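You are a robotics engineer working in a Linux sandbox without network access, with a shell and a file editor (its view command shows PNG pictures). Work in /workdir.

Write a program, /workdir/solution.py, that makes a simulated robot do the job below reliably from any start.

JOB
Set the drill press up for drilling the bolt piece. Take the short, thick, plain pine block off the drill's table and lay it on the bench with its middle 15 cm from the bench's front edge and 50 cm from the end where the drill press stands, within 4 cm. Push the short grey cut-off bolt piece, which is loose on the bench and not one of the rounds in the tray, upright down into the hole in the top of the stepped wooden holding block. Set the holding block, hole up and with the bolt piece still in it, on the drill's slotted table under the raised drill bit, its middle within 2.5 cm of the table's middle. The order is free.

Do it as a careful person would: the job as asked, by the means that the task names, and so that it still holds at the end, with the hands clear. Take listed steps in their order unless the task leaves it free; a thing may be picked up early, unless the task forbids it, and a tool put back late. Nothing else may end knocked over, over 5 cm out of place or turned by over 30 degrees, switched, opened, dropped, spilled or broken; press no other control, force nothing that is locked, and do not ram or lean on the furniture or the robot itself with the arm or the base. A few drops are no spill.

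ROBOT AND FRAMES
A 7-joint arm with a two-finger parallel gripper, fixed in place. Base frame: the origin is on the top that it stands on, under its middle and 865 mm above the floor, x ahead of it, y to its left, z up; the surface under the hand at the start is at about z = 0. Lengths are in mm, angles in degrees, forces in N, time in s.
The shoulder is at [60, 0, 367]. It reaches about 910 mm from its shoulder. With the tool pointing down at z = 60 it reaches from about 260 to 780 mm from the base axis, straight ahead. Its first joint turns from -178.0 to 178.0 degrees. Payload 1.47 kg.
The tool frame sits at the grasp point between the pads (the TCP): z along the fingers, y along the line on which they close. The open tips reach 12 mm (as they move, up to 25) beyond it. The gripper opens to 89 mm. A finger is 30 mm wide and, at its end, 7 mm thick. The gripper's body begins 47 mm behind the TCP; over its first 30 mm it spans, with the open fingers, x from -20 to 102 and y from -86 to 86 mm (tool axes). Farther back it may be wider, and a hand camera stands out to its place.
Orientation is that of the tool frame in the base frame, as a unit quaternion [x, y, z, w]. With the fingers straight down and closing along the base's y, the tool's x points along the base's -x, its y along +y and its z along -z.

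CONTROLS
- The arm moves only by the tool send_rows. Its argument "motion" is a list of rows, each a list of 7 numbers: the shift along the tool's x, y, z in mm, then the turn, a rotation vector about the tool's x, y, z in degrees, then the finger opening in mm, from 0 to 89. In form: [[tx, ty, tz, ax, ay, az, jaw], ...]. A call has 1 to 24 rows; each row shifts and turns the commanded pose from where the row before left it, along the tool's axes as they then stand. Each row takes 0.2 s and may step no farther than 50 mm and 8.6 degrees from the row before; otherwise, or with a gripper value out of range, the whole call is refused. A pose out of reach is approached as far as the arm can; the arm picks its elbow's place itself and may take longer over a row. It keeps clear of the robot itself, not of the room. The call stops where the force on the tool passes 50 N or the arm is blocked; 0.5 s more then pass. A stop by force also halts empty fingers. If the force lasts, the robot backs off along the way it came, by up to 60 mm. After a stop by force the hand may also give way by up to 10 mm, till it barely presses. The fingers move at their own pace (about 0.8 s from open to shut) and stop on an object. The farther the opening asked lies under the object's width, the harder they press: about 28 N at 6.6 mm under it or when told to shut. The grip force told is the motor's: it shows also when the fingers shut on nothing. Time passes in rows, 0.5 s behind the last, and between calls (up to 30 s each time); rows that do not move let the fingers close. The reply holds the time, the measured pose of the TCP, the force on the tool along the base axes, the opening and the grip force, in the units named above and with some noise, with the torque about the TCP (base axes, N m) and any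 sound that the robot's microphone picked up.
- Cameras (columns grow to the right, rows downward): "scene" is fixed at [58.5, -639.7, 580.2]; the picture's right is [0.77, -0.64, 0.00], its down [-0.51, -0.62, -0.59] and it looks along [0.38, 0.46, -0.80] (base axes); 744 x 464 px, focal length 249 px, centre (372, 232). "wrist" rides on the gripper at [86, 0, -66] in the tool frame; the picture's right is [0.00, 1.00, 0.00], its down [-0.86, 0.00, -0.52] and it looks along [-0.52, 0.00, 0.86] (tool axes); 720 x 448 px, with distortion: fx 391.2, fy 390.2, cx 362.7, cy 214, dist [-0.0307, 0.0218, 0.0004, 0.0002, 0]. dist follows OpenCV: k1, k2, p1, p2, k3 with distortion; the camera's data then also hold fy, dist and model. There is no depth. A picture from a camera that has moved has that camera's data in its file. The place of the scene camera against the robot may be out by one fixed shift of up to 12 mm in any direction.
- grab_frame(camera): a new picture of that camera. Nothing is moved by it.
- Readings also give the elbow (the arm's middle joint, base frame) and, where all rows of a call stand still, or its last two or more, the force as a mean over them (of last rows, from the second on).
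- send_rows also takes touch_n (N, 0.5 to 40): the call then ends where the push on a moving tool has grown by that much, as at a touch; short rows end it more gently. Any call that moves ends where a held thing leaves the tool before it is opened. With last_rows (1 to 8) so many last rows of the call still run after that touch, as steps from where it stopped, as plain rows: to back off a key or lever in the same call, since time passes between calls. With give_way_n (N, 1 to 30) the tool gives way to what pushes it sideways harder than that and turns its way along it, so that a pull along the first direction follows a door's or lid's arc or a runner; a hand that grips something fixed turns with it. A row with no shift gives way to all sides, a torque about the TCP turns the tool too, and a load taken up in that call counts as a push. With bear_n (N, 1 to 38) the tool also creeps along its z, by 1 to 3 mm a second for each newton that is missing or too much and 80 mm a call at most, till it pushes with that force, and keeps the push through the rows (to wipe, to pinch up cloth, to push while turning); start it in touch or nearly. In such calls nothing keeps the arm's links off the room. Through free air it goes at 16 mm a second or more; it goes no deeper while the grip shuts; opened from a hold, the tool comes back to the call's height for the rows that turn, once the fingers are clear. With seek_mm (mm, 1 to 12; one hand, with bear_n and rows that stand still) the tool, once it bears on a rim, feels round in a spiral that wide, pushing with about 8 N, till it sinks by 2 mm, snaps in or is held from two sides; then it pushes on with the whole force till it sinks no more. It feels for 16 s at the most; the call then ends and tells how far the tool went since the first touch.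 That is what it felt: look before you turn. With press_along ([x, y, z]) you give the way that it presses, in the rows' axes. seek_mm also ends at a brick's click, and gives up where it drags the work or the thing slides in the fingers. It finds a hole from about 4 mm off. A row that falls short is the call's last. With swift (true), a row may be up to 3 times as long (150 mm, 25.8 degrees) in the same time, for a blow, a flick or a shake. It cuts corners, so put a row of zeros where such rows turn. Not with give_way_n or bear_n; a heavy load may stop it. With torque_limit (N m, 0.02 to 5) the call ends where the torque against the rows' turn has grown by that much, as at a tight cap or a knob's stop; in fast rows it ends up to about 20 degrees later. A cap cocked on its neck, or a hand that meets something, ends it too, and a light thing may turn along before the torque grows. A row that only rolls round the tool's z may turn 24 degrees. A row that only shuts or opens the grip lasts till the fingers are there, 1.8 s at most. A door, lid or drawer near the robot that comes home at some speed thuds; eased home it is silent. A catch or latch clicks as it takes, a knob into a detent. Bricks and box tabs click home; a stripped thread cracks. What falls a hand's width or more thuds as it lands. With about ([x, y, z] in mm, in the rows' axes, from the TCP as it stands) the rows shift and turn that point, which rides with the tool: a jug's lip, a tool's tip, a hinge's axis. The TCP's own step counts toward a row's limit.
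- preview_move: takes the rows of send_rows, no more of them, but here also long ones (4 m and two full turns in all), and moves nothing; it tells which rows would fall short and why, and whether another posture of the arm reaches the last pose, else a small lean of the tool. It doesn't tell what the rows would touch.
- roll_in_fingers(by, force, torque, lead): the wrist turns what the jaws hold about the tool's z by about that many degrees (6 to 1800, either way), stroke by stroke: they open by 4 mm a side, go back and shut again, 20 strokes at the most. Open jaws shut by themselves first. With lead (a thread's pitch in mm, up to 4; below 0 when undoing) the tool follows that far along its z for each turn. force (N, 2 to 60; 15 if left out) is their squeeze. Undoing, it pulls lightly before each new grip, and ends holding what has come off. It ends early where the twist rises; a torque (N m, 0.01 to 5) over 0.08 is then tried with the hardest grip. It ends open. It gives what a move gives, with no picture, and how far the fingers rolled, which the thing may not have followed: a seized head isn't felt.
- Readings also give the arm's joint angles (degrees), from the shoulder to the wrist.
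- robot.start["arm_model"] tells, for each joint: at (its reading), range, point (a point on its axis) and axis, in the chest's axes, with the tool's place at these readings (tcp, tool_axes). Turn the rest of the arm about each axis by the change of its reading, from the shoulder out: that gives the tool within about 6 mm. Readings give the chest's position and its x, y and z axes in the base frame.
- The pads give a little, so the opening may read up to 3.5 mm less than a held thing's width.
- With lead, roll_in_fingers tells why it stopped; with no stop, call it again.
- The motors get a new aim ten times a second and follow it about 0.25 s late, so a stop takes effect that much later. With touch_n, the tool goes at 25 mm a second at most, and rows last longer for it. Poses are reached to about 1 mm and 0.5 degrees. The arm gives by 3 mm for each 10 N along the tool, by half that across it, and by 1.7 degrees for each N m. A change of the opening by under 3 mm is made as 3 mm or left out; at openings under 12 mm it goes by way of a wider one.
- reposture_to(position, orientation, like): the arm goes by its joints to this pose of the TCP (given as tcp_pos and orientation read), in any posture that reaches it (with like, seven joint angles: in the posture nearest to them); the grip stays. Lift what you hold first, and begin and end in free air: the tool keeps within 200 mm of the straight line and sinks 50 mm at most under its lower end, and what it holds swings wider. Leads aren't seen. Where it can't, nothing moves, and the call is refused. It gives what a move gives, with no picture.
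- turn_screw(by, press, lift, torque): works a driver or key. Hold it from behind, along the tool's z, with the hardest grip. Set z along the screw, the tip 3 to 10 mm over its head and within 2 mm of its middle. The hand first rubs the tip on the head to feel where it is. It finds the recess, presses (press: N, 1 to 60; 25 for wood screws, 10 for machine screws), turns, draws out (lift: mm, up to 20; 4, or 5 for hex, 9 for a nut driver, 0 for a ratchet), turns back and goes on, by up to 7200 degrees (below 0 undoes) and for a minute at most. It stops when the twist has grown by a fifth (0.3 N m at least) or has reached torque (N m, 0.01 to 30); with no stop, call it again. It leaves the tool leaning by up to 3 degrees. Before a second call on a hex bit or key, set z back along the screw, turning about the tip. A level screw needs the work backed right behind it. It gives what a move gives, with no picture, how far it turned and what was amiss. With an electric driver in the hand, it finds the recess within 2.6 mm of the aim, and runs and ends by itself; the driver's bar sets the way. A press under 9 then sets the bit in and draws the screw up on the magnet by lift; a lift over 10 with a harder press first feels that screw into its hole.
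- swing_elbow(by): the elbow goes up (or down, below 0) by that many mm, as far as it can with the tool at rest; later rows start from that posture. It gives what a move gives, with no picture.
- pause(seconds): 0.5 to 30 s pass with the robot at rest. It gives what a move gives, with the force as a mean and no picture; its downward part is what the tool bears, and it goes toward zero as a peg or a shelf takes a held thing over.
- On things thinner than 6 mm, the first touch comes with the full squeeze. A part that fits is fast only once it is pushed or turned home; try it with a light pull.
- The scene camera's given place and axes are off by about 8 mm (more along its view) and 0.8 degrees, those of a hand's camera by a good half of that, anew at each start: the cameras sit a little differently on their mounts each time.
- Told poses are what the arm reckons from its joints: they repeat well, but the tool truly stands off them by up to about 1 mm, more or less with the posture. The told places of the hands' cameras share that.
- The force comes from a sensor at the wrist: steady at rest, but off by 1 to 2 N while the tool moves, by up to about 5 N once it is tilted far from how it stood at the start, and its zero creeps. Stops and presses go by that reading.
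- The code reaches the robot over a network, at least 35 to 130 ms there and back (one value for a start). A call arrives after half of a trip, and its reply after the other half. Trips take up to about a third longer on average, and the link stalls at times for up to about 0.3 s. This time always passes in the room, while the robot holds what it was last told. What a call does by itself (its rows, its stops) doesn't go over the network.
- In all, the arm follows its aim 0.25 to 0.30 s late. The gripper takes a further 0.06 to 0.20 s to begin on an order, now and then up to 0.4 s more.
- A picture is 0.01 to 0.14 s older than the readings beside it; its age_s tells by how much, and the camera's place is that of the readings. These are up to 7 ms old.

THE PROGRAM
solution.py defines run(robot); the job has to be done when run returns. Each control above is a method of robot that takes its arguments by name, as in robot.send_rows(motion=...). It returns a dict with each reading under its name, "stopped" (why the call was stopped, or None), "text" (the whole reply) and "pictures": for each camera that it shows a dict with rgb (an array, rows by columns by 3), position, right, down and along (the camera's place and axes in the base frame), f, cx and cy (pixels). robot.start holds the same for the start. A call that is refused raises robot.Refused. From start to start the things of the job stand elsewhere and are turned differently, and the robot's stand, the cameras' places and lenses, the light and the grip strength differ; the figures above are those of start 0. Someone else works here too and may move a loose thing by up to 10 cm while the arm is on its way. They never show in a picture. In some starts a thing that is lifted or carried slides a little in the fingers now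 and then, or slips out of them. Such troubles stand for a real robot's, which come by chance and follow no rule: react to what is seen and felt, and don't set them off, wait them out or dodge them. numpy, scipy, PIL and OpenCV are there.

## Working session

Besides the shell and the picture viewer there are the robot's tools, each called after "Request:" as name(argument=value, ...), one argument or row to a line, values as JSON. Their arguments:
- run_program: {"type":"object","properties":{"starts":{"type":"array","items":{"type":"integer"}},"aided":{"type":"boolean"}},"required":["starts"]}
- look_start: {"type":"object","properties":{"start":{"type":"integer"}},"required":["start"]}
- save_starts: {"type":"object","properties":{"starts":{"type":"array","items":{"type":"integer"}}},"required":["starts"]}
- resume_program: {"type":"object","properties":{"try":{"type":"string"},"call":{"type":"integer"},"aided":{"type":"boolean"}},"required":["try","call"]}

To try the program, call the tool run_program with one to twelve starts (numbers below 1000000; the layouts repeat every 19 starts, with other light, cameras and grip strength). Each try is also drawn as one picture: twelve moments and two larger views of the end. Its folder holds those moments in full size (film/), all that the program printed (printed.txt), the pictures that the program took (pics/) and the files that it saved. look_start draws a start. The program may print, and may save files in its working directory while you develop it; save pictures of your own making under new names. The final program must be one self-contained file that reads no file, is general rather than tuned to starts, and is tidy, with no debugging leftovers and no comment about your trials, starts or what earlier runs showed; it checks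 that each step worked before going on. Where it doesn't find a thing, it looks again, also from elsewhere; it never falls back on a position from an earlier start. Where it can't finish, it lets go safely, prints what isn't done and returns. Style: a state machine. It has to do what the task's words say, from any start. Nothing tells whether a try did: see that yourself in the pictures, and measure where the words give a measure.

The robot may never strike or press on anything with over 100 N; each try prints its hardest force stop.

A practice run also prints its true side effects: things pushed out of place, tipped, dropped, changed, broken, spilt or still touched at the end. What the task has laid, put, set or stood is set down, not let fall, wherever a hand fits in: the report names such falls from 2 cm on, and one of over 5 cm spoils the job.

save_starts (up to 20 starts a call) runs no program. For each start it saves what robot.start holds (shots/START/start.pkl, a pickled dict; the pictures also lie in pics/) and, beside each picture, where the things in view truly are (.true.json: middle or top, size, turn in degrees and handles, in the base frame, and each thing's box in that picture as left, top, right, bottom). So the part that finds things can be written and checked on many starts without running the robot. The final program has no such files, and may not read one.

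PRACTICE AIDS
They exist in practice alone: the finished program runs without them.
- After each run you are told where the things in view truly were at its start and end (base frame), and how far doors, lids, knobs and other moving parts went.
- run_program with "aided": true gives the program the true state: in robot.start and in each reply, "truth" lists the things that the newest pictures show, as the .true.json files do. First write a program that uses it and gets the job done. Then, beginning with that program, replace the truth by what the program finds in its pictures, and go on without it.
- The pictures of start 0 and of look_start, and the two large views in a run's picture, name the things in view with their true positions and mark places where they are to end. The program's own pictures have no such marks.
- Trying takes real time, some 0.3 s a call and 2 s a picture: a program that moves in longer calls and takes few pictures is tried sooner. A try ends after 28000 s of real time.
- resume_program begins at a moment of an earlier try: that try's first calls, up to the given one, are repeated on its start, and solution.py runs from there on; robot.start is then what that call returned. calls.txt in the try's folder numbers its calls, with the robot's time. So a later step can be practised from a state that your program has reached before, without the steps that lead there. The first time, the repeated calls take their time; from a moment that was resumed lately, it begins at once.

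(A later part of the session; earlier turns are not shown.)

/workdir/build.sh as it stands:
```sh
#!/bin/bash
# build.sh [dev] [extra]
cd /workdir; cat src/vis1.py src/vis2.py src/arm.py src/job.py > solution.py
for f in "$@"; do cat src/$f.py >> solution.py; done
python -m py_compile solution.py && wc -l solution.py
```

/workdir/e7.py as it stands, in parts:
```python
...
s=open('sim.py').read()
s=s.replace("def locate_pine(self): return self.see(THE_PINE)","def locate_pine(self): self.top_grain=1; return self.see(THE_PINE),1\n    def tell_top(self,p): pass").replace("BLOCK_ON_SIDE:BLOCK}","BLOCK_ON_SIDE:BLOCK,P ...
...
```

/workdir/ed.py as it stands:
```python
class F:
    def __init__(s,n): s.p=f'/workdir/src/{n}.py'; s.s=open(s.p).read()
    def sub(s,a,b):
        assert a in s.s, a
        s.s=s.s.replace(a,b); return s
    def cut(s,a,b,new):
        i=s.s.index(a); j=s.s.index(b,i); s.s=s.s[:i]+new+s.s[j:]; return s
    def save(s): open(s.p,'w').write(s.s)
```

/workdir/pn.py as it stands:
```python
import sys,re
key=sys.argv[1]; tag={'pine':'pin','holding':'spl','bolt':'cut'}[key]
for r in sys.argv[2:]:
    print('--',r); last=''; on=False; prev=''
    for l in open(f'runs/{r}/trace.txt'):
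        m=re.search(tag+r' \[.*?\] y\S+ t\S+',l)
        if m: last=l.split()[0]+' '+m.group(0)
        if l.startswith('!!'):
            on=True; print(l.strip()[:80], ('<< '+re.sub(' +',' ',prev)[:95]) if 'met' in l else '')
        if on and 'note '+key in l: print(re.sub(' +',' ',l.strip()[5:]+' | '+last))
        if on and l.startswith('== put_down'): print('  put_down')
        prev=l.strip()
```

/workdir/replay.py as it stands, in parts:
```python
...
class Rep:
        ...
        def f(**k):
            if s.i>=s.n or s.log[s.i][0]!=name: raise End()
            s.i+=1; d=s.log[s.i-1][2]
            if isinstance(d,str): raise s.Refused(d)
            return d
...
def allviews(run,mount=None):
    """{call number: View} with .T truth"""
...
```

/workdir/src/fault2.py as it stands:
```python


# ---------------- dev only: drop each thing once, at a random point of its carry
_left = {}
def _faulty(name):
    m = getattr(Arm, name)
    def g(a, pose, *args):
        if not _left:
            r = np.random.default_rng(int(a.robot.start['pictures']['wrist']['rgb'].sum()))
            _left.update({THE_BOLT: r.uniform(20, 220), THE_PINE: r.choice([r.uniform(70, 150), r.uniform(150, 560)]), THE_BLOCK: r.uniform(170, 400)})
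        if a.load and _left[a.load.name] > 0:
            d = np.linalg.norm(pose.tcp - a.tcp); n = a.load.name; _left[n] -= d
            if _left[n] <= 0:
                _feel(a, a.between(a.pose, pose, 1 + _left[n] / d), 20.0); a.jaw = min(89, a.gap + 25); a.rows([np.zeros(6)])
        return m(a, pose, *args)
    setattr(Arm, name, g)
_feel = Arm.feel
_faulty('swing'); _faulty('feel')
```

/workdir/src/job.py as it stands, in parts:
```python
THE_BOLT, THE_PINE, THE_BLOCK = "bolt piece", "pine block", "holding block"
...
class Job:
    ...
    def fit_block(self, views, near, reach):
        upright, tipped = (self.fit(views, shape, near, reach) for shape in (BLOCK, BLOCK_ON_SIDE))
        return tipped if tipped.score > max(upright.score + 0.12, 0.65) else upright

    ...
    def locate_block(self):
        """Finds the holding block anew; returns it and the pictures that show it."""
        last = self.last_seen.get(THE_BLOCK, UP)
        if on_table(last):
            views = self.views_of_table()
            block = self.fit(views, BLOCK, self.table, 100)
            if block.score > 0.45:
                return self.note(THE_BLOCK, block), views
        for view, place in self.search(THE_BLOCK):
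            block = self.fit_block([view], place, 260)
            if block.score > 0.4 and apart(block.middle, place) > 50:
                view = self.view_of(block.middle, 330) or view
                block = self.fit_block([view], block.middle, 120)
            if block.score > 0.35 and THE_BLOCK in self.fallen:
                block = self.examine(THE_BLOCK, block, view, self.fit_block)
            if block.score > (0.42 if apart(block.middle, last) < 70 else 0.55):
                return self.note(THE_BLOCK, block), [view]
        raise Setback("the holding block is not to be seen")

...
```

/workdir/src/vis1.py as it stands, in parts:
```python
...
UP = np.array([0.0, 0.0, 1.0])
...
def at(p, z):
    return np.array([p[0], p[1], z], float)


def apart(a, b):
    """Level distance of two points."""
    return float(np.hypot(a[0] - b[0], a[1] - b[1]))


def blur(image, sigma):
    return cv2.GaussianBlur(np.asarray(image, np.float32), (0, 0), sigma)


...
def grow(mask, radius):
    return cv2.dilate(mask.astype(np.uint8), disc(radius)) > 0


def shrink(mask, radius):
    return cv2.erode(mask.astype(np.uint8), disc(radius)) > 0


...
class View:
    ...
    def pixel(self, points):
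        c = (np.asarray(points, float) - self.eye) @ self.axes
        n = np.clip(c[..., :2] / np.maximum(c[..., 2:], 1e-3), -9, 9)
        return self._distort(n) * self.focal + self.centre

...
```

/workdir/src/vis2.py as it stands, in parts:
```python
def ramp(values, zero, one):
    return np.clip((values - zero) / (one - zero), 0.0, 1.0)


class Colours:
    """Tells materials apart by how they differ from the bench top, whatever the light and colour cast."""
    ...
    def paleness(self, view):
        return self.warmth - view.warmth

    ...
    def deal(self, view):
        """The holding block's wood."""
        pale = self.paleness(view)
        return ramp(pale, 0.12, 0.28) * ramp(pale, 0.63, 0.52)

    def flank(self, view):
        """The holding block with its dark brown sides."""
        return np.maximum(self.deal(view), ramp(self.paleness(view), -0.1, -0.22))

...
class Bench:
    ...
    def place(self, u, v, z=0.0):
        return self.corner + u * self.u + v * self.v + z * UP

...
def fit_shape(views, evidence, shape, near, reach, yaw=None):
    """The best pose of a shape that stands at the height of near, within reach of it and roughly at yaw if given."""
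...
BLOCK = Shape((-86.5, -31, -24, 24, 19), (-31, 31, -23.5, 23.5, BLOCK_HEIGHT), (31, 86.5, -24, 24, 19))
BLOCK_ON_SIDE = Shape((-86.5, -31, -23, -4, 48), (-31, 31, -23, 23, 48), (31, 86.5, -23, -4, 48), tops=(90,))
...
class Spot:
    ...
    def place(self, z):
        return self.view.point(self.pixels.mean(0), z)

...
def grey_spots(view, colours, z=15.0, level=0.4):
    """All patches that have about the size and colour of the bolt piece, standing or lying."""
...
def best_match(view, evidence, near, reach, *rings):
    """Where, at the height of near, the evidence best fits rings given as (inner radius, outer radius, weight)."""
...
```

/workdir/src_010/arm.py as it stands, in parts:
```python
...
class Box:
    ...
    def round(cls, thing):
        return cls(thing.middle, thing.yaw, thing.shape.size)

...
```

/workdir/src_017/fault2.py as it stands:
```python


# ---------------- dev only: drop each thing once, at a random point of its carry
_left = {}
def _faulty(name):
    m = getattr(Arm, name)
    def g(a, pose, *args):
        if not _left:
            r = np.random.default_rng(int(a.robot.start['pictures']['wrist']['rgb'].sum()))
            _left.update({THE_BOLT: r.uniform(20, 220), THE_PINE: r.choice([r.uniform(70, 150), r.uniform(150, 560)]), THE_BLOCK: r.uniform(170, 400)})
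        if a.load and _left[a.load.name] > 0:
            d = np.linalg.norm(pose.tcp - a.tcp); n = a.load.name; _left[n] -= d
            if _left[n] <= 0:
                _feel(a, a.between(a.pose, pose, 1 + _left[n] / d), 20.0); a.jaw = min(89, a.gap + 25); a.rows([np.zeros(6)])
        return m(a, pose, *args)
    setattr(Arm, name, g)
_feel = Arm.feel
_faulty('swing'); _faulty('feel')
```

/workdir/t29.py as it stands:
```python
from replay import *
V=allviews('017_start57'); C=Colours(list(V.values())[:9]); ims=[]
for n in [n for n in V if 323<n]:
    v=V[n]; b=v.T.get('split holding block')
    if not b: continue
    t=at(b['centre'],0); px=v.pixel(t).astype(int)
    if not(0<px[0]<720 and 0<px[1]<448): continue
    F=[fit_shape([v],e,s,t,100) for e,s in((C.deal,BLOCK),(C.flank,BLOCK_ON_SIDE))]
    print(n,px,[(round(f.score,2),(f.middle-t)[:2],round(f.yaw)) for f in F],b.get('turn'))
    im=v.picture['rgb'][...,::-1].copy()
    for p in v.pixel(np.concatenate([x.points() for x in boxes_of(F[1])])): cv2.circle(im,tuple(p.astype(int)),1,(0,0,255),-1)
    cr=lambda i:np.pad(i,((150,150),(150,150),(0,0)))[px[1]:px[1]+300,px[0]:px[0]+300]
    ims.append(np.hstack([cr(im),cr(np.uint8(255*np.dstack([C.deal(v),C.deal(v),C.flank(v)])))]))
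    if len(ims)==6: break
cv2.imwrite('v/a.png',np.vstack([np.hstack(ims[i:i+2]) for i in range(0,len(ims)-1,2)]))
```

Request:
resume_program(
  try="017_start57",
  call=323,
  aided=true,
)

```text
start 57: the program ran to its end; ended at 431 s after 0 calls; force stops 0; side effects: jig tipped; jig was dropped, not set down; split holding block was let fall 15 cm into its place; picture: runs/020_start57/film.png
truly, at the start (base frame, mm): pine packer middle [728.0, -403.0, 151.0], turned -45.0 degrees; workbench top [148.0, 205.0, 0.0], turned -45.0 degrees; cut-off bolt piece middle [544.0, -384.0, 14.0], turned -86.0 degrees; holding block bore top [444.0, -434.0, 23.0], turned -45.0 degrees; split holding block middle [441.0, -430.0, 23.0], turned -45.0 degrees; top of the drill table top [743.0, -389.0, 135.0], turned -45.0 degrees; quill lock lever middle [681.0, -384.0, 407.0], turned to 90.0 degrees (shut 0.0, open 90.0); 12 mm drill bit middle [598.0, 123.0, 84.0], turned 75.0 degrees; rusty screw clamp middle [358.0, -143.0, 12.0], turned -45.0 degrees; steel round middle [542.0, -132.0, 9.0], turned 70.0 degrees; dip pot middle [552.0, 29.0, 25.0], turned -45.0 degrees; start button middle [697.0, -430.0, 424.0], slid to -0.0 (shut 0.0, open 4.0); steel round middle [572.0, -122.0, 9.0], turned 30.0 degrees; 10 mm drill bit middle [574.0, 147.0, 75.0], turned -5.0 degrees; brass round middle [590.0, -148.0, 9.0], turned 115.0 degrees; thread tap middle [368.0, 22.0, 9.0], turned 35.0 degrees
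truly, at the end (base frame, mm): pine packer middle [235.0, -302.0, 16.0], turned -136.0 degrees; workbench top [148.0, 205.0, 0.0], turned -45.0 degrees; cut-off bolt piece middle [568.0, -514.0, 5.0], turned -56.0 degrees; holding block bore top [540.0, -547.0, 25.0], turned -28.0 degrees; split holding block middle [536.0, -543.0, 25.0], turned -28.0 degrees; top of the drill table top [743.0, -389.0, 135.0], turned -45.0 degrees; 9.5 mm drill bit middle [751.0, -395.0, 260.0], turned -45.0 degrees; drill table middle [759.0, -369.0, 126.0], turned to 0.0 degrees (shut 0.0, open 60.0); chuck sleeve middle [751.0, -395.0, 326.0], turned to 0.0 degrees (shut -290.0, open 700.0); chuck collar middle [751.0, -395.0, 350.0], turned to -0.0 degrees (shut 0.0, open 360.0); quill lock lever middle [681.0, -384.0, 407.0], turned to 90.0 degrees (shut 0.0, open 90.0); start button middle [697.0, -430.0, 424.0], slid to -0.0 (shut 0.0, open 4.0); stop button middle [726.0, -454.0, 424.0], slid to -0.0 (shut 0.0, open 4.0); table collar middle [835.0, -296.0, 108.0], slid to -0.0 (shut 0.0, open 130.0); speed dial middle [707.0, -448.0, 454.0], turned to -0.0 degrees (shut 0.0, open 220.0); stock tray middle [594.0, -155.0, 8.0], turned -45.0 degrees
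truly, parts that move: quill lock lever turns from 0 (shut) to 90 (open) degrees: 90 at the start, 90 to 90 on the way, 90 at the end; start button slides from 0 (shut) to 4 (open) mm: -0 at the start, -0 to -0 on the way, -0 at the end; speed dial turns from 0 (shut) to 220 (open) degrees: -0 at the start, -0 to -0 on the way, -0 at the end; stop button slides from 0 (shut) to 4 (open) mm: -0 at the start, -0 to -0 on the way, -0 at the end; chuck collar turns from 0 (shut) to 360 (open) degrees: -0 at the start, -0 to -0 on the way, -0 at the end; chuck sleeve turns from -290 (shut) to 700 (open) degrees: 0 at the start, 0 to 0 on the way, 0 at the end; clamp screw turns from -6120 (shut) to 10440 (open) degrees: -0 at the start, -0 to -0 on the way, -0 at the end; work lamp button slides from 0 (shut) to 3 (open) mm: -0 at the start, -0 to -0 on the way, -0 at the end
Traceback (most recent call last):
  File "solution.py", line 1560, in run
    try: _run(spy)
         ~~~~^^^^^
  File "solution.py", line 1501, in run
    job = Job(robot)
  File "solution.py", line 1565, in _pre
    _init(self, r); self.done = {THE_BOLT, THE_PINE}; self.fallen = {THE_BLOCK}; self.visits['insert_bolt'] = 1
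    ~~~~~^^^^^^^^^
  File "solution.py", line 859, in __init__
    self.arm = Arm(robot)
               ~~~^^^^^^^
  File "solution.py", line 690, in __init__
    camera = robot.start["pictures"]["wrist"]
             ~~~~~~~~~~~~~~~~~~~~~~~^^^^^^^^^
KeyError: 'wrist'
```

Request:
resume_program(
  try="017_start57",
  call=342,
  aided=true,
)

```text
start 57: the program ran to its end; ended at 1115 s after 506 calls; force stops 0; side effects: none; picture: runs/021_start57/film.png
truly, at the start (base frame, mm): pine packer middle [728.0, -403.0, 151.0], turned -45.0 degrees; workbench top [148.0, 205.0, 0.0], turned -45.0 degrees; cut-off bolt piece middle [544.0, -384.0, 14.0], turned -86.0 degrees; holding block bore top [444.0, -434.0, 23.0], turned -45.0 degrees; split holding block middle [441.0, -430.0, 23.0], turned -45.0 degrees; top of the drill table top [743.0, -389.0, 135.0], turned -45.0 degrees; quill lock lever middle [681.0, -384.0, 407.0], turned to 90.0 degrees (shut 0.0, open 90.0); 12 mm drill bit middle [598.0, 123.0, 84.0], turned 75.0 degrees; rusty screw clamp middle [358.0, -143.0, 12.0], turned -45.0 degrees; steel round middle [542.0, -132.0, 9.0], turned 70.0 degrees; dip pot middle [552.0, 29.0, 25.0], turned -45.0 degrees; start button middle [697.0, -430.0, 424.0], slid to -0.0 (shut 0.0, open 4.0); steel round middle [572.0, -122.0, 9.0], turned 30.0 degrees; 10 mm drill bit middle [574.0, 147.0, 75.0], turned -5.0 degrees; brass round middle [590.0, -148.0, 9.0], turned 115.0 degrees; thread tap middle [368.0, 22.0, 9.0], turned 35.0 degrees
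truly, at the end (base frame, mm): pine packer middle [235.0, -302.0, 16.0], turned -136.0 degrees; workbench top [148.0, 205.0, 0.0], turned -45.0 degrees; cut-off bolt piece middle [569.0, -514.0, 5.0], turned -56.0 degrees; holding block bore top [325.0, -405.0, 23.0], turned 29.0 degrees; split holding block middle [320.0, -407.0, 23.0], turned 29.0 degrees; top of the drill table top [743.0, -389.0, 135.0], turned -45.0 degrees; aluminium round middle [608.0, -208.0, 9.0], turned 57.0 degrees; drill table middle [759.0, -369.0, 126.0], turned to 0.0 degrees (shut 0.0, open 60.0); 9.5 mm drill bit middle [751.0, -395.0, 260.0], turned -45.0 degrees; stock tray middle [594.0, -155.0, 8.0], turned -45.0 degrees; clamp screw middle [407.0, -244.0, 13.0], turned to -0.0 degrees (shut -6120.0, open 10440.0); chuck sleeve middle [751.0, -395.0, 326.0], turned to 0.0 degrees (shut -290.0, open 700.0); quill lock lever middle [681.0, -384.0, 407.0], turned to 90.0 degrees (shut 0.0, open 90.0); chuck collar middle [751.0, -395.0, 350.0], turned to -0.0 degrees (shut 0.0, open 360.0); table collar middle [835.0, -296.0, 108.0], slid to -0.0 (shut 0.0, open 130.0); start button middle [697.0, -430.0, 424.0], slid to -0.0 (shut 0.0, open 4.0)
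truly, parts that move: quill lock lever turns from 0 (shut) to 90 (open) degrees: 90 at the start, 90 to 90 on the way, 90 at the end; start button slides from 0 (shut) to 4 (open) mm: -0 at the start, -0 to -0 on the way, -0 at the end; drill table turns from 0 (shut) to 60 (open) degrees: 0 at the start, 0 to 0 on the way, 0 at the end; chuck sleeve turns from -290 (shut) to 700 (open) degrees: 0 at the start, 0 to 0 on the way, 0 at the end; chuck collar turns from 0 (shut) to 360 (open) degrees: -0 at the start, -0 to -0 on the way, -0 at the end; stop button slides from 0 (shut) to 4 (open) mm: -0 at the start, -0 to -0 on the way, -0 at the end; table collar slides from 0 (shut) to 130 (open) mm: -0 at the start, -0 to -0 on the way, -0 at the end; speed dial turns from 0 (shut) to 220 (open) degrees: -0 at the start, -0 to -0 on the way, -0 at the end
find_block: the bolt piece does not show upright in the hole
find_bolt: the holding block is not to be seen
find_bolt: the holding block is not to be seen
find_bolt: the holding block is not to be seen
find_bolt: the holding block is not to be seen
find_bolt: the holding block is not to be seen
find_bolt: the holding block is not to be seen
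find_bolt: the holding block is not to be seen
find_bolt: the holding block is not to be seen
find_bolt: the holding block is not to be seen
find_bolt: the holding block is not to be seen
find_bolt: the holding block is not to be seen
find_bolt: the holding block is not to be seen
Not done: the bolt piece is not in the holding block's hole; the holding block does not stand on the middle of the drill's table
```

```bash
cd /workdir && python pn.py holding 021_start57 | head -8; awk '/== put_down/{f=1} f' runs/021_start57/trace.txt | grep -E "PIC|==|mount" | head -14 | cut -c1-170; grep mount runs/021_start57/trace.txt; cat > t34.py <<'EOF'
from replay import *
V=allviews('021_start57'); C=Colours(list(V.values())[:9]); ims=[]; print(C.warmth,C.light)
V0=allviews('017_start57'); C0=Colours(list(V0.values())[:9]); print(C0.warmth,C0.light)
for n,v in V.items():
    b=v.T.get('split holding block')
    if not b or b.get('tilt',0)>10: continue
    t=at(b['centre'],0); px=v.pixel(t).astype(int)
    if not(100<px[0]<620 and 60<px[1]<400): continue
    F=[fit_shape([v],e,s,t,100) for e,s in((C.deal,BLOCK),(C.flank,BLOCK),(C.flank,BLOCK_ON_SIDE))]
    print(n,px,[(round(f.score,2),(f.middle-t)[:2],round(f.yaw)) for f in F])
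    g=lambda I,a,b:cv2.applyColorMap(np.uint8(255*ramp(np.float32(I),a,b)),cv2.COLORMAP_JET)
    cr=lambda i:np.pad(i,((150,150),(150,150),(0,0)))[px[1]:px[1]+300,px[0]:px[0]+300]
    ims.append(np.hstack([cr(v.picture['rgb'][...,::-1]),cr(g(C.deal(v),0,1)),cr(g(C.paleness(v),-.2,.6))]))
    if len(ims)==2: break
cv2.imwrite('v/a.png',np.vstack(ims))
EOF
python t34.py
```

```text
-- 021_start57
!! find_block: the bolt piece does not show upright in the hole 
holding block [-117.3 192.4 0. ] y-28.4 s0.78 [173. 46. 48.] | 63 spl [-119. 193.1 25. ] y-28 t90
  put_down
!! find_bolt: the holding block is not to be seen 
holding block [-277.2 108. 0. ] y32.0 s0.65 [173. 46. 48.] | 150 spl [-279.5 108.9 25. ] y32 t90
  put_down
!! find_bolt: the holding block is not to be seen 
== put_down
== find_bolt
83 PIC  pin [-502.3  150.6   16. ] y-136 t0 cut [-116.2  236.9    5. ] y-56 t90 spl [-279.5  108.9   25. ] y32 t90
87 PIC  pin [-502.3  150.6   16. ] y-136 t0 cut [-116.2  236.9    5. ] y-56 t90 spl [-279.5  108.9   25. ] y32 t90
91 PIC  pin [-502.3  150.6   16. ] y-136 t0 cut [-116.2  236.9    5. ] y-56 t90 spl [-279.5  108.9   25. ] y32 t90
94 PIC  pin [-502.3  150.6   16. ] y-136 t0 cut [-116.2  236.9    5. ] y-56 t90 spl [-279.5  108.9   25. ] y32 t90
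97 PIC  pin [-502.3  150.6   16. ] y-136 t0 cut [-116.2  236.9    5. ] y-56 t90 spl [-279.5  108.9   25. ] y32 t90
100 PIC  pin [-502.3  150.6   16. ] y-136 t0 cut [-116.2  236.9    5. ] y-56 t90 spl [-279.5  108.9   25. ] y32 t90
105 PIC  pin [-502.3  150.6   16. ] y-136 t0 cut [-116.2  236.9    5. ] y-56 t90 spl [-279.5  108.9   25. ] y32 t90
108 PIC  pin [-502.3  150.6   16. ] y-136 t0 cut [-116.2  236.9    5. ] y-56 t90 spl [-279.5  108.9   25. ] y32 t90
112 PIC  pin [-502.3  150.6   16. ] y-136 t0 cut [-116.2  236.9    5. ] y-56 t90 spl [-279.5  108.9   25. ] y32 t90
115 PIC  pin [-502.3  150.6   16. ] y-136 t0 cut [-116.2  236.9    5. ] y-56 t90 spl [-279.5  108.9   25. ] y32 t90
== recover
== find_bolt
   mount [0.69, -1.74, 1.0, -0.1, -0.05, 0.15] bench [ 483.7 -763.7    0. ] -45.0 table [-82.5 446.  135. ]
0.800654411315918 5.183840751647949
0.8361679911613464 4.6884260177612305
173 [366 183] [(0.31, array([41.4, 21. ]), 28), (0.31, array([41.4, 21. ]), 28), (0.26, array([45., 24.]), 31)]
176 [422 288] [(0.29, array([39.6, 22. ]), 28), (0.46, array([-81.2,  20.4]), -59), (0.43, array([-69.8,  28.6]), 116)]
```

View /workdir/v/a.png

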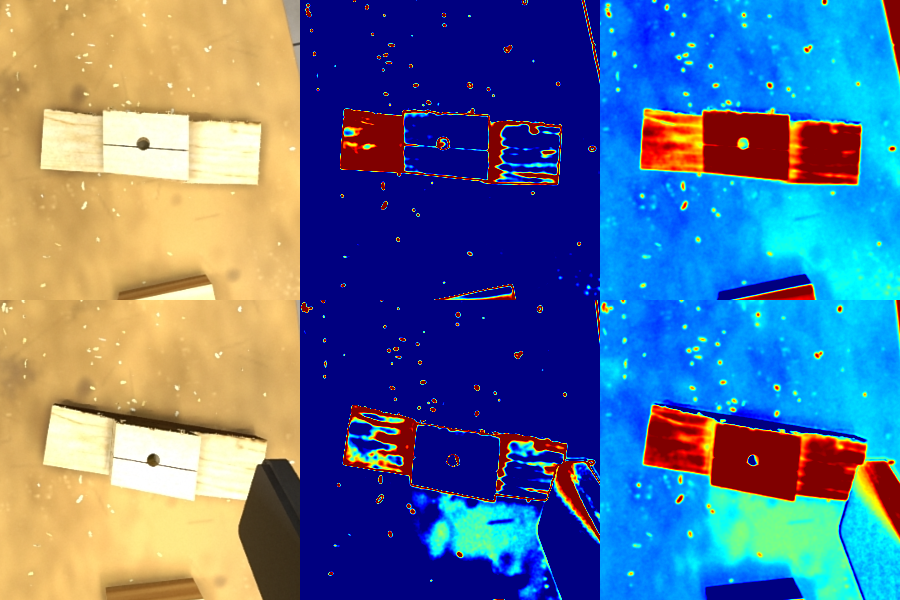

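```bash
cd /workdir && cat > t35.py <<'EOF'
from replay import *
import glob,os
out=[]
for run in [os.path.basename(r) for r in sorted(glob.glob('runs/01[2-8]_*')+glob.glob('runs/021_*')) if os.path.isfile(r+'/log.pkl')]:
    try: V=list(allviews(run).values())
    except Exception: continue
    C=Colours(V[:9])
    sat=[(blur(v.picture['rgb'][...,0],2)>245).mean() for v in V[2:]]
    hi=[np.percentile(blur(v.picture['rgb'][...,0],2),99.5) for v in V[2:]]
    out.append('%s L%.2f w%.2f sat%.3f hi%.0f/%.0f'%(run[1:3]+'_'+run[9:],C.light,C.warmth,max(sat),np.median(hi),max(hi)))
for i in range(0,len(out),3): print(' | '.join(out[i:i+3]))
EOF
timeout 560 python t35.py; ls shots | wc -l
```

```text
12_16 L4.53 w1.01 sat0.032 hi180/255 | 12_6 L4.66 w0.88 sat0.024 hi182/254 | 12_7 L4.58 w0.78 sat0.026 hi166/254
13_0 L4.62 w0.80 sat0.014 hi182/254 | 13_1 L4.67 w0.86 sat0.025 hi193/255 | 13_10 L4.55 w0.85 sat0.013 hi174/254
13_9 L4.62 w0.81 sat0.006 hi179/246 | 14_12 L4.70 w0.82 sat0.037 hi206/255 | 14_13 L4.51 w0.82 sat0.000 hi152/237
14_14 L4.65 w1.01 sat0.005 hi200/246 | 14_17 L4.24 w0.83 sat0.000 hi128/186 | 14_30 L4.69 w0.90 sat0.024 hi200/255
14_37 L4.66 w0.73 sat0.010 hi185/251 | 14_41 L4.50 w0.84 sat0.000 hi161/233 | 14_45 L4.61 w0.86 sat0.030 hi182/255
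16_109 L4.44 w0.85 sat0.000 hi172/211 | 17_50 L4.51 w0.89 sat0.000 hi161/231 | 17_51 L4.54 w0.86 sat0.017 hi169/254
17_52 L4.46 w0.82 sat0.001 hi149/217 | 17_53 L4.44 w0.96 sat0.003 hi151/238 | 17_54 L4.53 w0.91 sat0.002 hi159/239
17_55 L4.64 w0.84 sat0.011 hi187/255 | 17_56 L4.42 w0.89 sat0.000 hi158/232 | 17_57 L4.69 w0.84 sat0.025 hi178/255
18_60 L4.60 w0.85 sat0.010 hi194/249 | 18_61 L4.56 w0.79 sat0.000 hi161/235 | 18_62 L4.63 w0.89 sat0.007 hi180/248
18_63 L4.60 w0.58 sat0.000 hi158/218 | 18_64 L4.41 w0.95 sat0.000 hi156/221 | 18_65 L4.41 w0.86 sat0.000 hi153/201
21_57 L5.18 w0.80 sat0.494 hi255/255
20
```

```bash
cd /workdir && cat > e9.py <<'EOF'
from ed import F
F('vis1').sub('''        self.warmth = logs[..., 0] - logs[..., 2]
''','''        self.warmth = logs[..., 0] - logs[..., 2]
        self.glare = grow(shrink(logs[..., 0] > np.log(250), 3), 3)
''').save()
F('vis2').sub('''        return self.warmth - view.warmth
''','''        """How much less warm than the bench each pixel is; overexposed faces count as pale wood."""
        return np.minimum(self.warmth - view.warmth, np.where(view.glare, np.float32(0.3), np.float32(9)))
''').save()
EOF
python e9.py; python t34.py; cat > t36.py <<'EOF'
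from replay import *
for run in ['014_start12','014_start30','013_start1','012_start6','014_start45']:
    V=allviews(run); C=Colours(list(V.values())[:9]); o=[]
    for n,v in V.items():
        b=v.T.get('split holding block')
        if b and b['centre'][2]>150 and v.gap>80:
            g=v.glare
            for gl in (g&False,g):
                v.glare=gl; f=fit_shape([v],C.bright,BLOCK,at(b['centre'],135),40)
                o.append('%.2f/%.1f/%.2f'%(f.score,apart(f.middle,b['centre']),best_match(v,ramp(C.paleness(v),.45,.62),f.middle+48.6*UP,10,(0,3,1))[1]))
            o.append('|')
    print(run,*o[:6])
EOF
python t36.py; ./build.sh dev preset
```

```text
0.800654411315918 5.183840751647949
0.8361679911613464 4.6884260177612305
173 [366 183] [(0.8, array([ 1., -1.]), 28), (0.8, array([ 1., -1.]), 28), (0.52, array([7. , 3.4]), 208)]
176 [422 288] [(0.88, array([1.4, 0. ]), 28), (0.7, array([ 2.8, -2.6]), 30), (0.52, array([ 1.4, -4. ]), 29)]
014_start12 0.69/2.2/0.96 0.69/2.2/0.96 | 0.76/2.6/0.97 0.76/2.6/0.97 |
014_start30 0.72/2.0/0.98 0.72/2.0/0.98 | 0.78/2.4/0.98 0.78/2.4/0.98 |
013_start1 0.69/3.3/0.97 0.69/3.3/0.97 | 0.81/2.6/0.97 0.81/2.6/0.97 |
012_start6 0.71/3.6/0.98 0.71/3.6/0.98 | 0.75/1.7/0.99 0.75/1.7/0.99 |
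014_start45 0.70/2.4/0.96 0.70/2.4/0.96 | 0.78/0.8/0.96 0.78/0.8/0.96 |
1568 solution.py
```

Request:
resume_program(
  try="017_start57",
  call=342,
  aided=true,
)

```text
start 57: the program ran to its end; ended at 1009 s after 452 calls; force stops 0; side effects: none; picture: runs/022_start57/film.png
truly, at the start (base frame, mm): pine packer middle [728.0, -403.0, 151.0], turned -45.0 degrees; workbench top [148.0, 205.0, 0.0], turned -45.0 degrees; cut-off bolt piece middle [544.0, -384.0, 14.0], turned -86.0 degrees; holding block bore top [444.0, -434.0, 23.0], turned -45.0 degrees; split holding block middle [441.0, -430.0, 23.0], turned -45.0 degrees; top of the drill table top [743.0, -389.0, 135.0], turned -45.0 degrees; quill lock lever middle [681.0, -384.0, 407.0], turned to 90.0 degrees (shut 0.0, open 90.0); 12 mm drill bit middle [598.0, 123.0, 84.0], turned 75.0 degrees; rusty screw clamp middle [358.0, -143.0, 12.0], turned -45.0 degrees; steel round middle [542.0, -132.0, 9.0], turned 70.0 degrees; dip pot middle [552.0, 29.0, 25.0], turned -45.0 degrees; start button middle [697.0, -430.0, 424.0], slid to -0.0 (shut 0.0, open 4.0); steel round middle [572.0, -122.0, 9.0], turned 30.0 degrees; 10 mm drill bit middle [574.0, 147.0, 75.0], turned -5.0 degrees; brass round middle [590.0, -148.0, 9.0], turned 115.0 degrees; thread tap middle [368.0, 22.0, 9.0], turned 35.0 degrees
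truly, at the end (base frame, mm): cut-off bolt piece middle [569.0, -514.0, 5.0], turned -56.0 degrees; split holding block middle [322.0, -408.0, 23.0], turned 30.0 degrees; top of the drill table top [743.0, -389.0, 135.0], turned -45.0 degrees; 9.5 mm drill bit middle [751.0, -395.0, 260.0], turned -45.0 degrees; quill lock lever middle [681.0, -384.0, 407.0], turned to 90.0 degrees (shut 0.0, open 90.0); start button middle [697.0, -430.0, 424.0], slid to -0.0 (shut 0.0, open 4.0); chuck sleeve middle [751.0, -395.0, 326.0], turned to 0.0 degrees (shut -290.0, open 700.0); stop button middle [726.0, -454.0, 424.0], slid to -0.0 (shut 0.0, open 4.0); chuck collar middle [751.0, -395.0, 350.0], turned to -0.0 degrees (shut 0.0, open 360.0); speed dial middle [707.0, -448.0, 454.0], turned to -0.0 degrees (shut 0.0, open 220.0); drill table middle [759.0, -369.0, 126.0], turned to 0.0 degrees (shut 0.0, open 60.0); right bench drawer middle [376.0, -374.0, -122.0], slid to 0.0 (shut 0.0, open 340.0); aluminium round middle [608.0, -208.0, 9.0], turned 57.0 degrees; feed handle middle [838.0, -425.0, 433.0], turned to -121.3 degrees (shut -122.0, open 48.0); table collar middle [835.0, -296.0, 108.0], slid to -0.0 (shut 0.0, open 130.0)
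truly, parts that move: quill lock lever turns from 0 (shut) to 90 (open) degrees: 90 at the start, 90 to 90 on the way, 90 at the end; start button slides from 0 (shut) to 4 (open) mm: -0 at the start, -0 to -0 on the way, -0 at the end; drill table turns from 0 (shut) to 60 (open) degrees: 0 at the start, 0 to 0 on the way, 0 at the end; chuck sleeve turns from -290 (shut) to 700 (open) degrees: 0 at the start, 0 to 0 on the way, 0 at the end; chuck collar turns from 0 (shut) to 360 (open) degrees: -0 at the start, -0 to -0 on the way, -0 at the end; stop button slides from 0 (shut) to 4 (open) mm: -0 at the start, -0 to -0 on the way, -0 at the end; speed dial turns from 0 (shut) to 220 (open) degrees: -0 at the start, -0 to -0 on the way, -0 at the end; clamp screw turns from -6120 (shut) to 10440 (open) degrees: -0 at the start, -0 to -0 on the way, -0 at the end
find_block: the bolt piece does not show upright in the hole
pick_up: the hand met something on its way
find_bolt: the holding block is not to be seen
find_bolt: the holding block is not to be seen
find_bolt: the holding block is not to be seen
find_bolt: the holding block is not to be seen
find_bolt: the holding block is not to be seen
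find_bolt: the holding block is not to be seen
find_bolt: the holding block is not to be seen
find_bolt: the bolt piece is not to be seen
find_bolt: the bolt piece is not to be seen
find_bolt: the bolt piece is not to be seen
find_bolt: the bolt piece is not to be seen
Not done: the bolt piece is not in the holding block's hole; the holding block does not stand on the middle of the drill's table
```

```bash
cd /workdir && python pn.py holding 022_start57 | uniq | head -22; cat > t37.py <<'EOF'
from replay import *
V=allviews('022_start57'); C=Colours(list(V.values())[:9]); ims=[]; B=[]
g=lambda I,a,b:cv2.applyColorMap(np.uint8(255*ramp(np.float32(I),a,b)),cv2.COLORMAP_JET)
for n,v in V.items():
    b=v.T.get('split holding block')
    if not b or b.get('tilt',0)<10 or b['centre'][0]>450: continue
    t=at(b['centre'],0); px=v.pixel(t).astype(int)
    if not(100<px[0]<620 and 60<px[1]<400): continue
    F=[fit_shape([v],e,s,t,100) for e,s in((C.deal,BLOCK),(C.flank,BLOCK_ON_SIDE))]
    print(n,px,[(round(f.score,2),(f.middle-t)[:2],round(f.yaw)) for f in F])
    cr=lambda i:np.pad(i,((150,150),(150,150),(0,0)))[px[1]+50:px[1]+250,px[0]:px[0]+300]
    ims.append(np.hstack([cr(v.picture['rgb'][...,::-1]),cr(g(C.flank(v),0,1)),cr(g(C.paleness(v),-.4,.4)),cr(g(v.light-C.light,-1.4,.4))]))
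    if len(ims)==2: break
for n,v in list(V.items())[-24:]:
    b=v.T.get('cut-off bolt piece')
    if not b: continue
    t=np.array(b['centre']); px=v.pixel(t).astype(int)
    if not(50<px[0]<670 and 30<px[1]<420): continue
    print(n,int(np.linalg.norm(v.eye-t)),[(round(s.width,1),round(s.length,1),s.alone) for s in grey_spots(v,C) if apart(s.place(8),t)<20])
    cr=lambda i:cv2.resize(np.pad(i,((150,150),(150,150),(0,0)))[px[1]+100:px[1]+200,px[0]+75:px[0]+225],None,fx=2,fy=2)
    B.append(np.hstack([cr(v.picture['rgb'][...,::-1]),cr(g(C.paleness(v),0,.8))]))
cv2.imwrite('v/a.png',np.vstack(ims+[np.hstack(B[-2:])]))
EOF
python t37.py
```

```text
-- 022_start57
!! find_block: the bolt piece does not show upright in the hole 
holding block [-117.7 189.5 0. ] y-28.6 s0.76 [173. 46. 48.] | 66 spl [-119.1 189.7 25. ] y-28 t90
!! pick_up: the hand met something on its way << 74 send 10 {'touch_n': 8} t558 [-122.8 207.8 52.5] az61 l-33 F [ 0. -0.7 -1.1] g 83.7 0.1 [-25 
holding block [-117.5 188.8 0. ] y-28.0 s0.76 [173. 46. 48.] | 89 spl [-119.1 188.3 25. ] y-28 t90
  put_down
!! find_bolt: the holding block is not to be seen 
holding block [-277.7 109.8 0. ] y32.6 s0.65 [173. 46. 48.] | 356 spl [-279.9 109.1 25. ] y32 t90
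  put_down
holding block [-364.9 135.2 0. ] y29.4 s0.85 [173. 48. 46.5] | 379 spl [-366.1 134.9 23. ] y30 t0
!! find_bolt: the bolt piece is not to be seen 
holding block [-365.2 134.9 0. ] y29.0 s0.86 [173. 48. 46.5] | 398 spl [-366.1 134.9 23. ] y30 t0
!! find_bolt: the bolt piece is not to be seen 
holding block [-364.9 135.2 0. ] y29.0 s0.87 [173. 48. 46.5] | 417 spl [-366.1 134.9 23. ] y30 t0
!! find_bolt: the bolt piece is not to be seen 
holding block [-365.2 134.9 0. ] y29.0 s0.86 [173. 48. 46.5] | 436 spl [-366.1 134.9 23. ] y30 t0
!! find_bolt: the bolt piece is not to be seen 
!! Not done: the bolt piece is not in the holding block's hole; the holding bloc 
116 [363 216] [(0.15, array([ -17.4, -100. ]), -45), (0.59, array([ 2. , -1.4]), 33)]
119 [442 182] [(0.16, array([-21. ,  -4.8]), 39), (0.66, array([ 2., -1.]), 33)]
395 334 [(np.float64(6.1), np.float64(27.7), np.False_)]
414 334 [(np.float64(6.6), np.float64(27.0), np.False_)]
433 335 [(np.float64(6.5), np.float64(27.2), np.False_)]
452 333 [(np.float64(6.2), np.float64(27.7), np.False_)]
```

View /workdir/v/a.png

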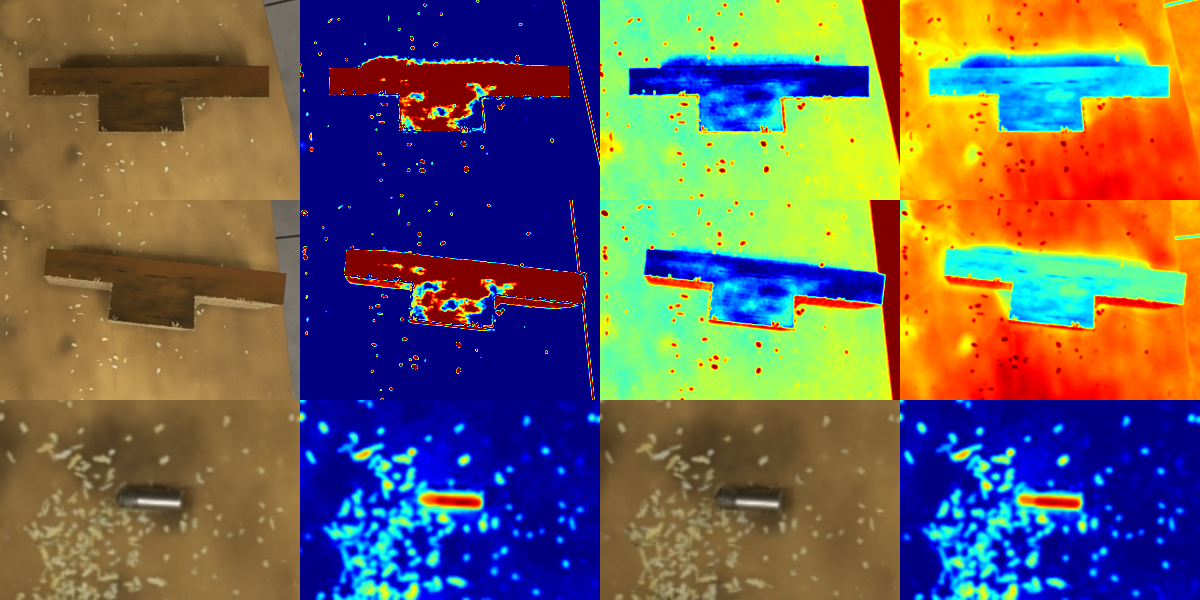

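```bash
cd /workdir && cat > e10.py <<'EOF'
from ed import F
F('vis2').sub("ramp(self.paleness(view), -0.1, -0.22))","ramp(self.paleness(view) + 0.2 * (view.light - self.light), -0.17, -0.3))").save()
F('job').sub("        return tipped if tipped.score > max(upright.score + 0.12, 0.65) else upright","        least = 0.5 if THE_BLOCK in self.slipped else 0.7\n        return tipped if tipped.score > max(upright.score + 0.12, least) else upright").sub("if block.score > 0.35 and THE_BLOCK in self.fallen:","if block.score > 0.35 and (THE_BLOCK in self.fallen or block.shape is not BLOCK):").save()
EOF
python e10.py; python t37.py | head -2; python t29.py | cut -c1-110; sed -e 's/_left.update(.*/_left.update({THE_BOLT: 0, THE_PINE: 0, THE_BLOCK: r.uniform(230, 420)})/' src/fault2.py > src/fault4.py; ./build.sh dev fault4; awk 'length>120' src/{vis1,vis2,arm,job}.py
```

```text
116 [363 216] [(0.15, array([ -17.4, -100. ]), -45), (0.59, array([2. , 0.4]), 32)]
119 [442 182] [(0.16, array([-21. ,  -4.8]), 39), (0.63, array([ 2. , -1.4]), 33)]
338 [623 342] [(0.37, array([40.4, 80. ]), 64), (0.75, array([-0.6, -2. ]), -26)] None
342 [541 218] [(0.26, array([46.4, 84.6]), 67), (0.84, array([ 1. , -2.6]), -27)] None
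345 [323   2] [(0.38, array([97.6, 99.8]), 6), (0.49, array([ 4.4, 52. ]), 16)] None
348 [637 227] [(0.49, array([-44.4,  14.2]), -6), (0.75, array([ 2. , -1.6]), -28)] None
366 [309 203] [(0.26, array([96. , 89.4]), 2), (0.79, array([1.4, 0.4]), -29)] None
376 [438 258] [(0.28, array([41.6, 97.4]), 69), (0.73, array([ 0.6, -1.4]), -28)] None
1583 solution.py
```

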